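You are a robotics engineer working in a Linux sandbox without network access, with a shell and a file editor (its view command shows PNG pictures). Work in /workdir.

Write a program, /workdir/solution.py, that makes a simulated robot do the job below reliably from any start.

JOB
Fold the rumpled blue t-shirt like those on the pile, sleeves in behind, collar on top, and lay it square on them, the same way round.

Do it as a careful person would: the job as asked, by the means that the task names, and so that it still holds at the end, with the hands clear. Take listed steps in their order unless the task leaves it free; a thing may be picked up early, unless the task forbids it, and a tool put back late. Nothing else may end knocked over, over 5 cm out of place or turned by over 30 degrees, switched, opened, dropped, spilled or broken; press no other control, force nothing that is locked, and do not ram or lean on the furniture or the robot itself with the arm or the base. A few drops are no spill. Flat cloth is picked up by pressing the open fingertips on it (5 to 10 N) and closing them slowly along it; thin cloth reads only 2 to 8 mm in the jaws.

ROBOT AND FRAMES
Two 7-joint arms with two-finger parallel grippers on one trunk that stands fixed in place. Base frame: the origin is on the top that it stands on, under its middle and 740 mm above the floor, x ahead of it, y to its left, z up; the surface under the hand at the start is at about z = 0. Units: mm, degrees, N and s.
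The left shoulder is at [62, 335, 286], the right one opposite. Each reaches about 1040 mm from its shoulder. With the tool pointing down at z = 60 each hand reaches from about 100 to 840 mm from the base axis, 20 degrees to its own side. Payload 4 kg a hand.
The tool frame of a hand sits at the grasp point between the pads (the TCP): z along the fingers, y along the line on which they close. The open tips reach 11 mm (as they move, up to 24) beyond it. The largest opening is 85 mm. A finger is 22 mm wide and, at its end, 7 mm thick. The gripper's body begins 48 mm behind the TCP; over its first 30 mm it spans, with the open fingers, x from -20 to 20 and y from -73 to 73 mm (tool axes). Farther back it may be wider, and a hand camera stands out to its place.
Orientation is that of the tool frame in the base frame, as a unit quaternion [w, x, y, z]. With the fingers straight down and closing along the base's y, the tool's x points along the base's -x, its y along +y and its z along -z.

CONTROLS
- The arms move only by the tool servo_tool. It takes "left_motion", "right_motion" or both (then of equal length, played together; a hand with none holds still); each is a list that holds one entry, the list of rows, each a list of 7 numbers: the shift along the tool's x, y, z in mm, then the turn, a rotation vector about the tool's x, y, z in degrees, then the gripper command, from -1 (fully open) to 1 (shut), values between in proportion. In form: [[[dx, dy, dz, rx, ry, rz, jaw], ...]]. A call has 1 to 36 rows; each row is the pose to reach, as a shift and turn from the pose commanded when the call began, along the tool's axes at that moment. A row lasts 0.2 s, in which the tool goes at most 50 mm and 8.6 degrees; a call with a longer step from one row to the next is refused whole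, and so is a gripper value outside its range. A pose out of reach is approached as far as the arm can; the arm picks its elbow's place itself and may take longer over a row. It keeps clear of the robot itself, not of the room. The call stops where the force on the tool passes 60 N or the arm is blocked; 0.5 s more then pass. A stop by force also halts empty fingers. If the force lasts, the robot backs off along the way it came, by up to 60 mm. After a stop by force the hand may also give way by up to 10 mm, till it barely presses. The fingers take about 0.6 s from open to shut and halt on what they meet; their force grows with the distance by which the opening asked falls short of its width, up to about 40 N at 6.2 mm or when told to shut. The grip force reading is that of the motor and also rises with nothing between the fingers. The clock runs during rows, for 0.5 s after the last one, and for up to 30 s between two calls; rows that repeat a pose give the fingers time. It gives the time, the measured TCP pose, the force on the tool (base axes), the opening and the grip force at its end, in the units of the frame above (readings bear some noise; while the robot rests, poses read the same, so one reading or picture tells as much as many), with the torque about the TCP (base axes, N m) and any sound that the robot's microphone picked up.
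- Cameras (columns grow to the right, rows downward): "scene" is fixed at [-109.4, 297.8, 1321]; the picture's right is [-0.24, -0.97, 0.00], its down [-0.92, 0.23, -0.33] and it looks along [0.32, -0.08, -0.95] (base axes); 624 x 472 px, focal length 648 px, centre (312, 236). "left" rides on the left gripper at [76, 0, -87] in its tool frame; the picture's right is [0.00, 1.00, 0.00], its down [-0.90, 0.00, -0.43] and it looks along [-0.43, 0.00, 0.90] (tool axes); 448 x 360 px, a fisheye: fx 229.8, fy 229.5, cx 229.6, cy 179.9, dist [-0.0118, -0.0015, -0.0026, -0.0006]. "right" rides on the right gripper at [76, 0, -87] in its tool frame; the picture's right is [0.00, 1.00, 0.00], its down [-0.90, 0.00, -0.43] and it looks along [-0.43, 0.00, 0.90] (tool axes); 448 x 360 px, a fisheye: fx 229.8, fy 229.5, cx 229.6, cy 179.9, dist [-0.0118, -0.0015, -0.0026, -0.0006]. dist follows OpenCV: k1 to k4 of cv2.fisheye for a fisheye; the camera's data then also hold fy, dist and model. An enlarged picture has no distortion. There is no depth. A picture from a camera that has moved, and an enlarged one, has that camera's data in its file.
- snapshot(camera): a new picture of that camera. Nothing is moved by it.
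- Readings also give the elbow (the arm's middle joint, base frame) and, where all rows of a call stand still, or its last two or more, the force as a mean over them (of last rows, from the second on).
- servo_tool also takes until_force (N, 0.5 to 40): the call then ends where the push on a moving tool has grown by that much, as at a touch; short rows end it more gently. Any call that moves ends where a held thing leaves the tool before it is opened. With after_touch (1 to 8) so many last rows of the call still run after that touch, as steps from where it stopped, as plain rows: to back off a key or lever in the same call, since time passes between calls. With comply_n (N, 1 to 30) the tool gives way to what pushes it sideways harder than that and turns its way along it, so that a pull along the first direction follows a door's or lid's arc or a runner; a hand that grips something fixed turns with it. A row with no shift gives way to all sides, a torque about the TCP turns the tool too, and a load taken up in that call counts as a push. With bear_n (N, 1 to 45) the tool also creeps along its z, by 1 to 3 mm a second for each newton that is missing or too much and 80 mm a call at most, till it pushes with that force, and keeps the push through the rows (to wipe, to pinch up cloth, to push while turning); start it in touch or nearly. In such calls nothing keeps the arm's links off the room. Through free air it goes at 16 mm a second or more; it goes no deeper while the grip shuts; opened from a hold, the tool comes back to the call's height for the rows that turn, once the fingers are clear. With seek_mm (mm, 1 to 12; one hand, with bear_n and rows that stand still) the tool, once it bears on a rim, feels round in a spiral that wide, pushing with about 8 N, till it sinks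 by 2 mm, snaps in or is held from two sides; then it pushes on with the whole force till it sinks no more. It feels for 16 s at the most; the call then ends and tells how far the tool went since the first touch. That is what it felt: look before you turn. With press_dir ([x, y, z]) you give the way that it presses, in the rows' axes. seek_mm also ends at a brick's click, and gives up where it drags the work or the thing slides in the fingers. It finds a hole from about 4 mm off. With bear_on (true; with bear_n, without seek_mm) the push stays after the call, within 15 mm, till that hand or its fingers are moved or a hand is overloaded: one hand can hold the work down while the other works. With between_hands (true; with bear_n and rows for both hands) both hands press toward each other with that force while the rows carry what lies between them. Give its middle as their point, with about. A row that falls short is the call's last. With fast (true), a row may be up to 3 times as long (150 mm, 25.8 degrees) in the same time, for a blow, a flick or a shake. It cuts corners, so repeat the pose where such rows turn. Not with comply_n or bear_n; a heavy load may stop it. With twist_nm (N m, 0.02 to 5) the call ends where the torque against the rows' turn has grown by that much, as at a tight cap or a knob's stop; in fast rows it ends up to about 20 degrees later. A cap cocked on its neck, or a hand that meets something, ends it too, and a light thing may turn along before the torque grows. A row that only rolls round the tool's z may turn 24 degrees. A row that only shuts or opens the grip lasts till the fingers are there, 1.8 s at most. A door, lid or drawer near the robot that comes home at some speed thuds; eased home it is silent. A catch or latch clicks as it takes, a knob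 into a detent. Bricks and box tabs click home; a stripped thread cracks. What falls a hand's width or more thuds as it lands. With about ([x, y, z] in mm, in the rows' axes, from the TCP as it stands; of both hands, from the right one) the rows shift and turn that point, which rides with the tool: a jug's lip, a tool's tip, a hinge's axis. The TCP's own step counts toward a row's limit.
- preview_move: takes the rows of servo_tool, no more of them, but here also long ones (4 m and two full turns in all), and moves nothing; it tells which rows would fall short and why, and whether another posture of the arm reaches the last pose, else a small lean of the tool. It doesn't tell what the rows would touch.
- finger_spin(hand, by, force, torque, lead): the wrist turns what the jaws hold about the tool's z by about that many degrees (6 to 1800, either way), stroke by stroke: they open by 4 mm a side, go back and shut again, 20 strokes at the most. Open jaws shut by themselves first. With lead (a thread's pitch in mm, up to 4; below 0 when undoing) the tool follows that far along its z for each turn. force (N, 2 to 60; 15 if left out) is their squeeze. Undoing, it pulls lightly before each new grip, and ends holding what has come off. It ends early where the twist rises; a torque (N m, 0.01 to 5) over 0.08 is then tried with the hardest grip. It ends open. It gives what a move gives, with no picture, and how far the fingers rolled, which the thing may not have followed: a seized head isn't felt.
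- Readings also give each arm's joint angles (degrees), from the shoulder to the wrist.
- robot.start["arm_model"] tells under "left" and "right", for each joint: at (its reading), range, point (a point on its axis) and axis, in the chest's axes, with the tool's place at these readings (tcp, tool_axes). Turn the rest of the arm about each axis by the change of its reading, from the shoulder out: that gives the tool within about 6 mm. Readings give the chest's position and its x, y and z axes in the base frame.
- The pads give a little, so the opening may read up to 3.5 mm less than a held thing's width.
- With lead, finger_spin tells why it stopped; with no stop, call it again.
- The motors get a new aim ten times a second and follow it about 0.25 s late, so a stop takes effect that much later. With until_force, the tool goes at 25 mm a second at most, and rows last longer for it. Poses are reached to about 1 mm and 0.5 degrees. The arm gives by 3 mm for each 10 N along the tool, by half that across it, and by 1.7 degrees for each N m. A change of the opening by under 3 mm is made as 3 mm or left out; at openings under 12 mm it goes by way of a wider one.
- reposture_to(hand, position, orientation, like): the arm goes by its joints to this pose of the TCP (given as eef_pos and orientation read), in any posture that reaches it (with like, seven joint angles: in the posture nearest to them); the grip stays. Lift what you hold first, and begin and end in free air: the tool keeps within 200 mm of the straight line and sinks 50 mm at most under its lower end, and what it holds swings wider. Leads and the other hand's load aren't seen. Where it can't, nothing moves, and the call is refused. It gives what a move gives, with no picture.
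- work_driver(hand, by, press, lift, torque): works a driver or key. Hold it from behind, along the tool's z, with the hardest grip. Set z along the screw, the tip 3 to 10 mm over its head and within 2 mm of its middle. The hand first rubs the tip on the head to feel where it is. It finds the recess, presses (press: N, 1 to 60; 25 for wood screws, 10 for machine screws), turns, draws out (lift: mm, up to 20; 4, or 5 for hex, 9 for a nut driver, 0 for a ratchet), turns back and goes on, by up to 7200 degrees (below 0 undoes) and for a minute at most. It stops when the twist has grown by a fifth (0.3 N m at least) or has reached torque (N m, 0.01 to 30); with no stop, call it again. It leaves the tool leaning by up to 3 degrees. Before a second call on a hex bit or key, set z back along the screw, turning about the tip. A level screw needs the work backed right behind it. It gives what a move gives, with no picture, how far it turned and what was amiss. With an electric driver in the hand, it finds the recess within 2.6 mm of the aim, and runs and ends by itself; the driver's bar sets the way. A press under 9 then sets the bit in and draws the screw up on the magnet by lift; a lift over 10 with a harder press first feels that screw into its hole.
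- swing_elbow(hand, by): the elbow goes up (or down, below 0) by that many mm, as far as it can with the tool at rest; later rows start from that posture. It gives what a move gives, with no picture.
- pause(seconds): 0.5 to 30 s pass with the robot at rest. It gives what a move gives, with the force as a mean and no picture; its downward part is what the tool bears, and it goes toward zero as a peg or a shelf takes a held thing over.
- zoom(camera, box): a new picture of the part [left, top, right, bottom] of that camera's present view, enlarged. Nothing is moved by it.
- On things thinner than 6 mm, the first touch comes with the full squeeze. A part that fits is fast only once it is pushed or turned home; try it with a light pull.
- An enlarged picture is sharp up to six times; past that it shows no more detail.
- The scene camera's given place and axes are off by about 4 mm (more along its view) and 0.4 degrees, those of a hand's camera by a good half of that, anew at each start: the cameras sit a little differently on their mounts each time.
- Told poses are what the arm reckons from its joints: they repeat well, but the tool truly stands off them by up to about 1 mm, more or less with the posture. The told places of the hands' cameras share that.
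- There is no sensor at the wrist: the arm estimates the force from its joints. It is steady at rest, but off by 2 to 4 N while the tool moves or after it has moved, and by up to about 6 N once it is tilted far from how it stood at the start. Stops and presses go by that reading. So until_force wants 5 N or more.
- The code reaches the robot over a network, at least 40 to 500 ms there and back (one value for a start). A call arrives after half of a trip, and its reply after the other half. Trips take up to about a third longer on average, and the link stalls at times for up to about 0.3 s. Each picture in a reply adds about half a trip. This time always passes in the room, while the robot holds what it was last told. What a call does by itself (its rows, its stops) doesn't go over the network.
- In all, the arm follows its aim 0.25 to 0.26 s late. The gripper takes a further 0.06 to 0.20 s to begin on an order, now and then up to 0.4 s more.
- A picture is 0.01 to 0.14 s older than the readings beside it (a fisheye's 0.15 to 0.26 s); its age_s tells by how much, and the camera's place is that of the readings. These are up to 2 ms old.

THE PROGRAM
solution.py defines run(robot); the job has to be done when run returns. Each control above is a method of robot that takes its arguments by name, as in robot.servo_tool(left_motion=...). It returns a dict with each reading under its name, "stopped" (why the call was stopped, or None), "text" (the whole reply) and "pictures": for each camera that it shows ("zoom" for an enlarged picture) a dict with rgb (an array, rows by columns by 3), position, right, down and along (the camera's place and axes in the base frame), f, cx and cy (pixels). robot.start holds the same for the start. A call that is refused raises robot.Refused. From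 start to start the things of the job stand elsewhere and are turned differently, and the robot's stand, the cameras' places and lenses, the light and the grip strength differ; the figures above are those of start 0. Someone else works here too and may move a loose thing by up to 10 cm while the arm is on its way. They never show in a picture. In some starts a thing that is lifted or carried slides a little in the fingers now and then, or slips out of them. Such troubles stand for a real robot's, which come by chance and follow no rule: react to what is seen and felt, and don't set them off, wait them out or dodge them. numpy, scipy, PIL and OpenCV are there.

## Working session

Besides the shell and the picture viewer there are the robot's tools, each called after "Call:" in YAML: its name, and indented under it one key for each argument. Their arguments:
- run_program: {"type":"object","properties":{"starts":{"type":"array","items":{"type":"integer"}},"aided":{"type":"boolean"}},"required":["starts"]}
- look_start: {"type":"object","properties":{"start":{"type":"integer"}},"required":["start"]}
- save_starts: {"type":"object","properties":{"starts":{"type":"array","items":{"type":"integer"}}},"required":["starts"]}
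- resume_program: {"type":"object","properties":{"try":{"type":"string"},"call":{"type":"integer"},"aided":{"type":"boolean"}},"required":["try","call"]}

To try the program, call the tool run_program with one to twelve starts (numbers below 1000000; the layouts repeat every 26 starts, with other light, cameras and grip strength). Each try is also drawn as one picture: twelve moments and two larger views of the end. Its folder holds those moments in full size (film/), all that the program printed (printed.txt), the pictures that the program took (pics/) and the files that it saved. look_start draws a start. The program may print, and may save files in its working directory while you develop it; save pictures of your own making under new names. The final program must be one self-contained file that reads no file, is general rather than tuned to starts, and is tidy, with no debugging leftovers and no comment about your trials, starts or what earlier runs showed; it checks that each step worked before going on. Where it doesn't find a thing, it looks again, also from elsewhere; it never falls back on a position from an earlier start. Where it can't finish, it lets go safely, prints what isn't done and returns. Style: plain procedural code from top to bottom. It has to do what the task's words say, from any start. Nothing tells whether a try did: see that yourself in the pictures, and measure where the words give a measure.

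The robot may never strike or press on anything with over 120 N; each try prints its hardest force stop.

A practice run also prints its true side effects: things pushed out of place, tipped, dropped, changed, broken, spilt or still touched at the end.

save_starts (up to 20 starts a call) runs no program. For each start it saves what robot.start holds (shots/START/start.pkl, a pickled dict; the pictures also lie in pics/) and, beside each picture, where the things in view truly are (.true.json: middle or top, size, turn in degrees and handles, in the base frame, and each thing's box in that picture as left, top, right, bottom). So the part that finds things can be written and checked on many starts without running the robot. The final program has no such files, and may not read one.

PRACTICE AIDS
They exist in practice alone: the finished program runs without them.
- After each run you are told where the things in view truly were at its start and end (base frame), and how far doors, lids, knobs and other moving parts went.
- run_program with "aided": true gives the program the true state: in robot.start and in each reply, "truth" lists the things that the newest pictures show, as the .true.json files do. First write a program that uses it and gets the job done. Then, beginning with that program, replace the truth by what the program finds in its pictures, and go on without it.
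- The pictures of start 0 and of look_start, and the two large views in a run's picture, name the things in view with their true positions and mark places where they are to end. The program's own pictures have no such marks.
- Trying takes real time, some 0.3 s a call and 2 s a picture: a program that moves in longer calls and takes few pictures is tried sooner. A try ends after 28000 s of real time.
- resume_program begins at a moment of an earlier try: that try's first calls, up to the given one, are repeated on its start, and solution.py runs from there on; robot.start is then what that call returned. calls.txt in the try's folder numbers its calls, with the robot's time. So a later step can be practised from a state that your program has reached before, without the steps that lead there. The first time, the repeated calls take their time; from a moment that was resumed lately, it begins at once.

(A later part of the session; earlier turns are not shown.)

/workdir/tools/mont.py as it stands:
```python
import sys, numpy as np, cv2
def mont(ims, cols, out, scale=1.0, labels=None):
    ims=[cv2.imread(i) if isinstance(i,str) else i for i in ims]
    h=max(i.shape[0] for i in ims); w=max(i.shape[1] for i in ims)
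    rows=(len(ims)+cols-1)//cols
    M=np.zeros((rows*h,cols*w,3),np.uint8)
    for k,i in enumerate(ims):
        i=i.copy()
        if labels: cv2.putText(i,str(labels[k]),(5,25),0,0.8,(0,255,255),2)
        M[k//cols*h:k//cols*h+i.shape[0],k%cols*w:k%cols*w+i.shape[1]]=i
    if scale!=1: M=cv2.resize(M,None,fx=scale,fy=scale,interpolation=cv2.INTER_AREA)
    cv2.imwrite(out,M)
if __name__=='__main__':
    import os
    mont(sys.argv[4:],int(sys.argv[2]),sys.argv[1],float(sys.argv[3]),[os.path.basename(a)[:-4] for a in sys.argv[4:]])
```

View /workdir/view/b.png

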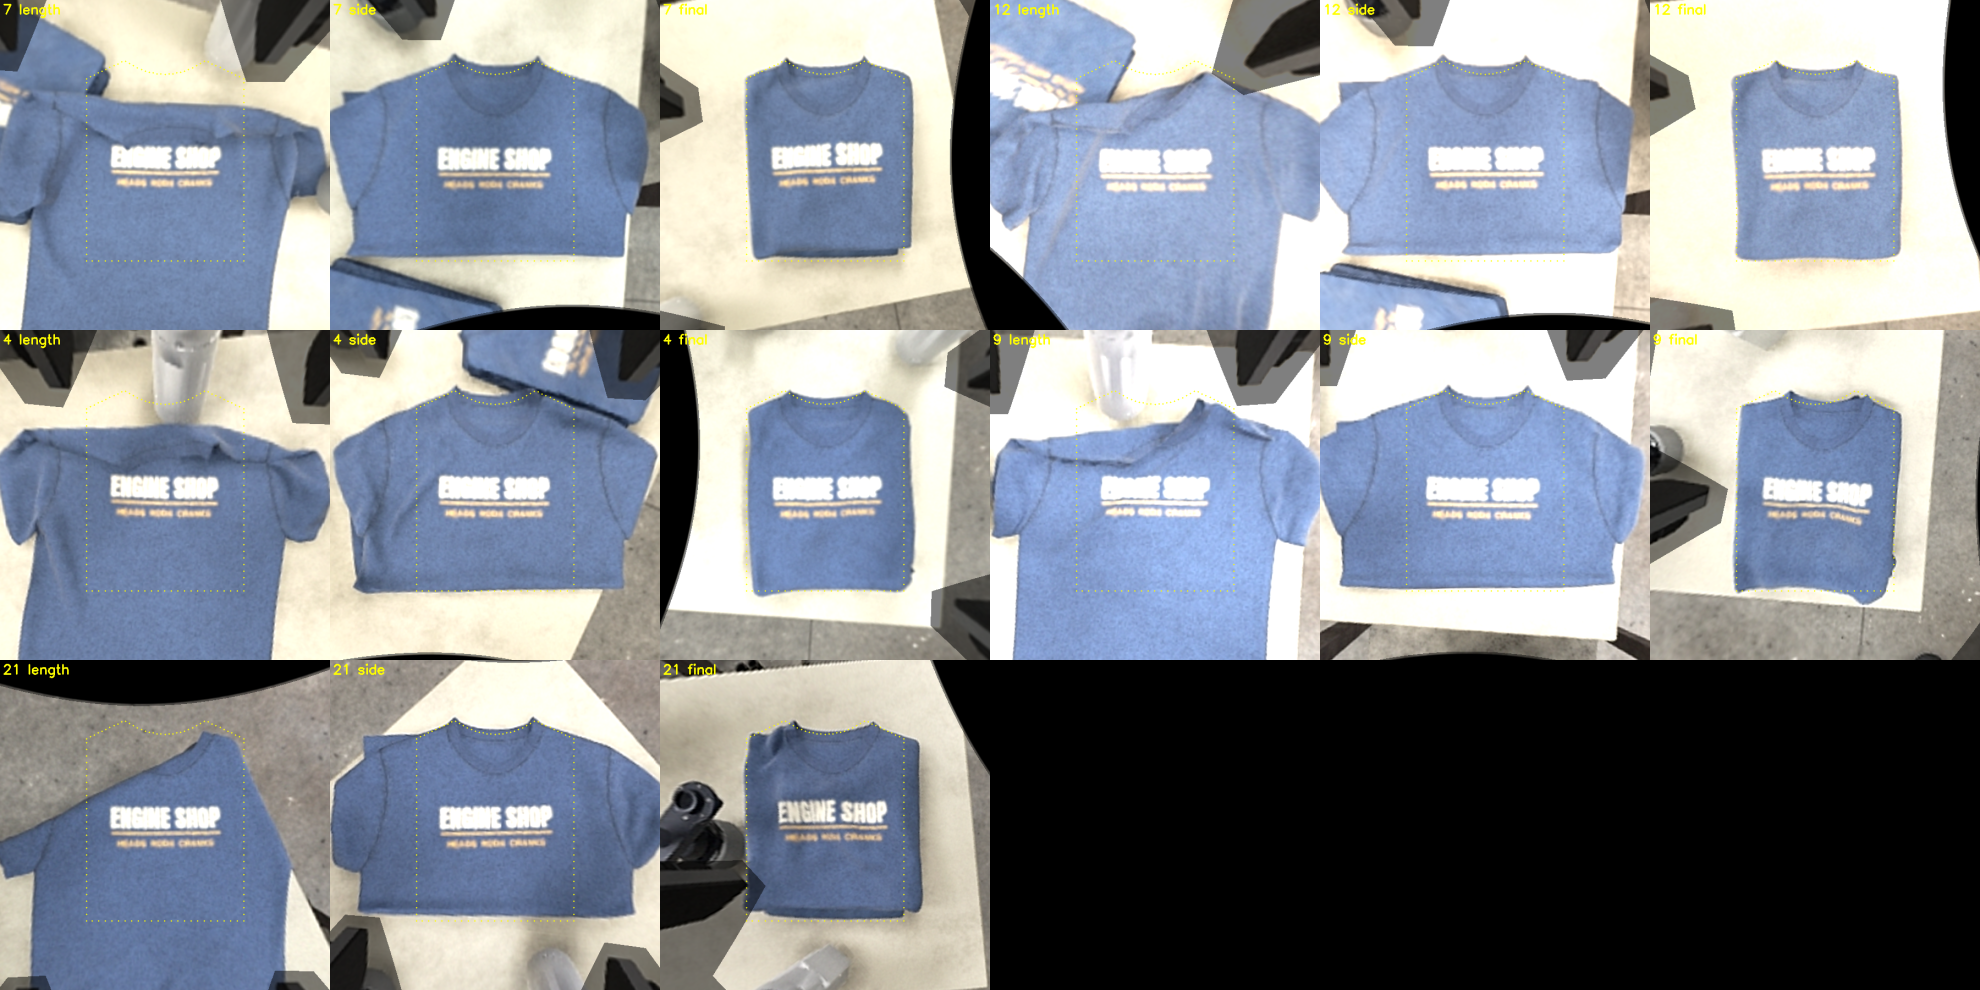

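View /workdir/view/a.png

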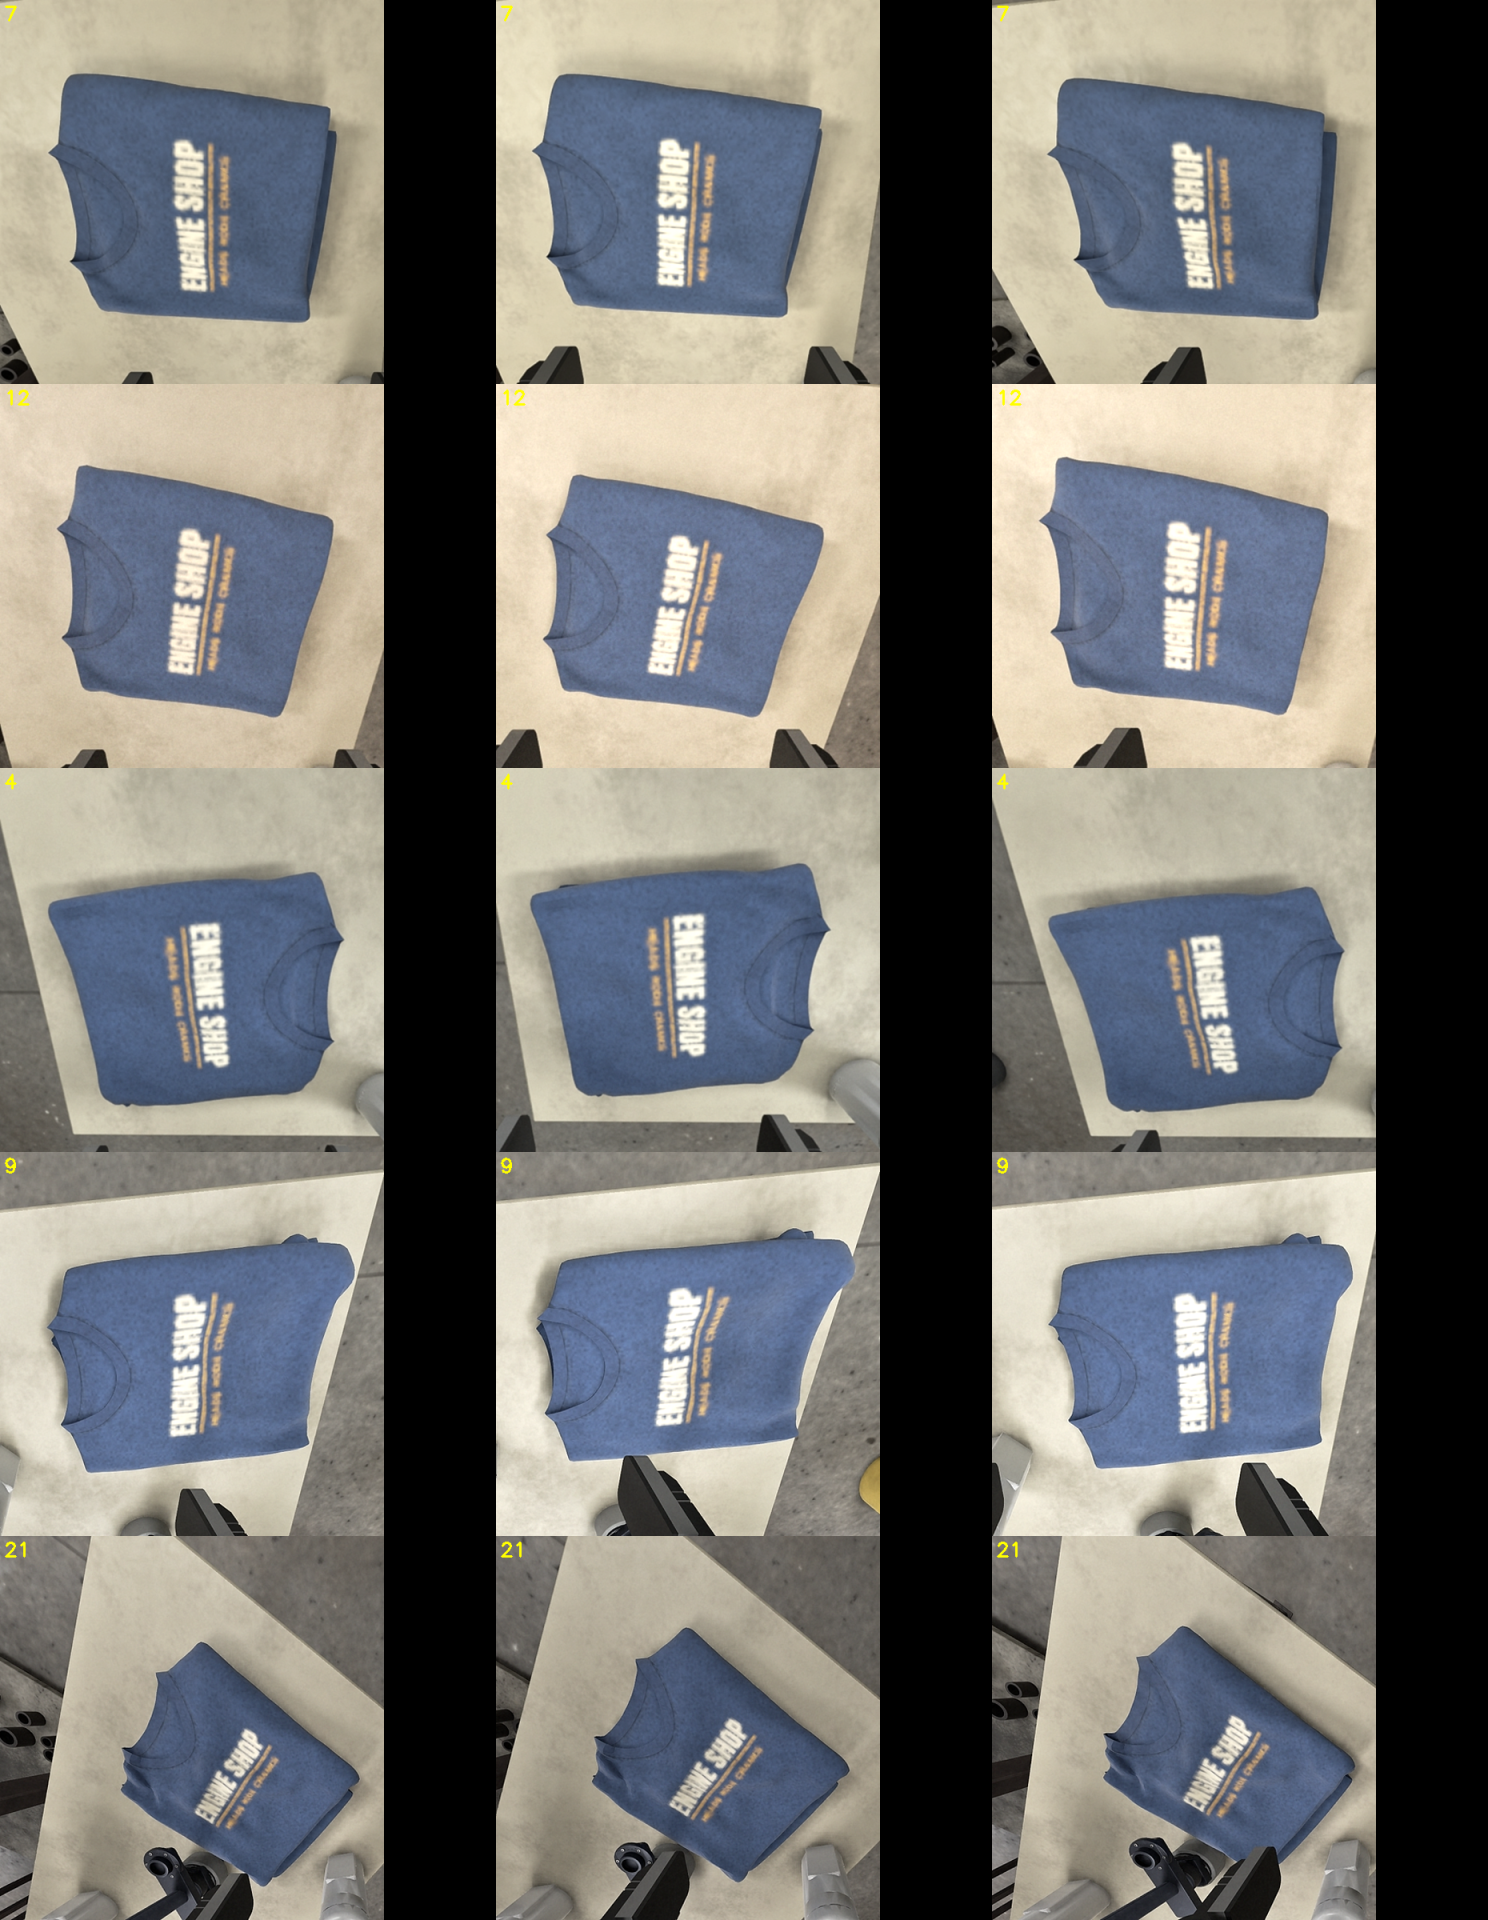

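```bash
cd /workdir; sed -n '/side fold/,$p' runs/016_start9/log.txt | cut -c1-230; ls runs/016_start9/pics | tail -32 | grep png; ls runs/016_start9/film; python3 - <<'EOF'
import sys,glob; sys.path[:0]=['/workdir/tools']
import cv2
from mont import mont
fs=sorted(glob.glob('/workdir/runs/016_start9/pics/*scene.png'))[-3:]+sorted(glob.glob('/workdir/runs/016_start9/film/*.png'))[-3:]
ims=[cv2.resize(cv2.imread(f),(624,472)) for f in fs]
mont(ims,3,'/workdir/view/a.png',1,[f[-14:] for f in fs])
EOF
```

```text
side fold [224,273]@138.9 1 left cost 55 [[190,105],[379,-60]] to [-133,-336]@-40.6 [[-100,-167],[-290,-5]]
  142 t 405.7 real 3820  l[190,103,28] f[-1,2,1] o49.0 J[46,32,-18,139,42,14,-62] r[375,-56,27] f[1,1,4] o50.4 J[26,46,-34,112,55,44,41]
  143 t 409.4 real 3895  l[191,102,28] f[-2,0,7] o4.7 J[46,32,-18,139,42,14,-62] r[374,-55,30] f[1,0,7] o7.2 J[26,45,-34,112,55,44,41]
  144 t 413.7 real 3947  l[317,254,559] f[0,-2,-3] o4.7 J[-15,-13,-19,72,-8,105,34] r[501,87,556] f[-1,0,2] o6.8 J[32,33,-49,25,38,100,86]
  145 t 415.2 real 3960 stopped in row 3 (left hand): the force on the tool changed by as much as was asked; the commanded pose now lies on the row's line, as far along as the tool got l[311,258,559] f[0,-2,-2] o4.7 J[-15,-14,-17,
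   OFF left [5,-4,-2] 0.5 ["stopped in row 3 (left hand): the force on the tool changed by as much as was asked; the commanded pose now lies on the row's line, as far along as the tool got"]
   OFF right [-4,6,-4] 0.5 ["stopped in row 3 (left hand): the force on the tool changed by as much as was asked; the commanded pose now lies on the row's line, as far along as the tool got"]
taut 252 from 246, grips 250
   steered 6 ['[-37,-5]', '[-25,-7]']
  146 t 424.2 real 4045  l[-135,-238,564] f[-2,3,-2] o4.3 J[48,25,-73,68,1,54,102] r[-346,-120,569] f[3,-1,0] o5.0 J[34,-16,-71,74,-55,92,-136]
   OFF right [1,5,-1] 0.6 []
  147 t 425.9 real 4061  l[-179,-262,570] f[-5,4,-2] o4.3 J[51,32,-78,70,2,43,112] r[-368,-116,580] f[2,-2,-1] o5.0 J[34,-18,-71,73,-56,88,-135]
   OFF left [-3,2,-2] 0.6 []
  148 snap scene
  149 t 433.1 real 4137  l[-108,-188,86] f[-1,1,0] o36.4 J[76,46,-39,98,26,33,98] r[-307,-20,88] f[1,-1,1] o36.0 J[-6,-59,-107,95,-60,74,-106]
   OFF left [2,-5,-1] 0.4 []
  150 t 435.1 real 4148  l[-96,-178,224] f[0,-1,-1] o36.4 J[76,31,-43,93,22,49,98] r[-306,-19,225] f[0,1,-1] o36.0 J[-4,-49,-99,85,-50,88,-113]
  151 t 439.8 real 4153  l[307,-67,425] f[0,-1,-1] o36.4 J[52,22,-12,58,5,100,102] r[71,-154,424] f[0,0,1] o36.0 J[65,-19,-11,99,-4,99,-35]
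  152 t 444.5 real 4158  l[355,500,423] f[1,-3,0] o85.3 J[5,3,38,82,-2,95,3] r[-197,-375,423] f[0,0,1] o85.0 J[-51,-45,46,93,35,118,-36]
  153 snap right
  154 snap scene
print [-273,-217]@-44.5 979 [-18,17] [-99,98] -0.21
final ('[-9,-14]', np.float64(-3.9))
  155 snap right
  156 zoom right
  157 t 448.2 real 4167  l[355,500,423] f[0,-3,-1] o85.3 J[5,3,38,82,-2,95,3] r[-183,-454,423] f[-1,1,0] o85.0 J[-51,-32,56,92,27,105,-30]
  158 snap right
  159 zoom right
  160 t 450.8 real 4172  l[355,500,423] f[0,-3,-1] o85.3 J[5,3,38,82,-2,95,3] r[-273,-346,423] f[0,1,2] o85.0 J[-60,-35,68,84,34,107,-5]
  161 snap right
  162 zoom right
151_scene.png
155_left.png
156_scene.png
164_scene.png
168_left.png
169_scene.png
172_right.png
180_scene.png
185_right.png
186_scene.png
187_right.png
188_zoom.png
190_right.png
191_zoom.png
193_right.png
194_zoom.png
00_0s.png
01_28s.png
02_65s.png
03_94s.png
04_115s.png
05_156s.png
06_200s.png
07_248s.png
08_301s.png
09_346s.png
10_426s.png
11_452s.png
```

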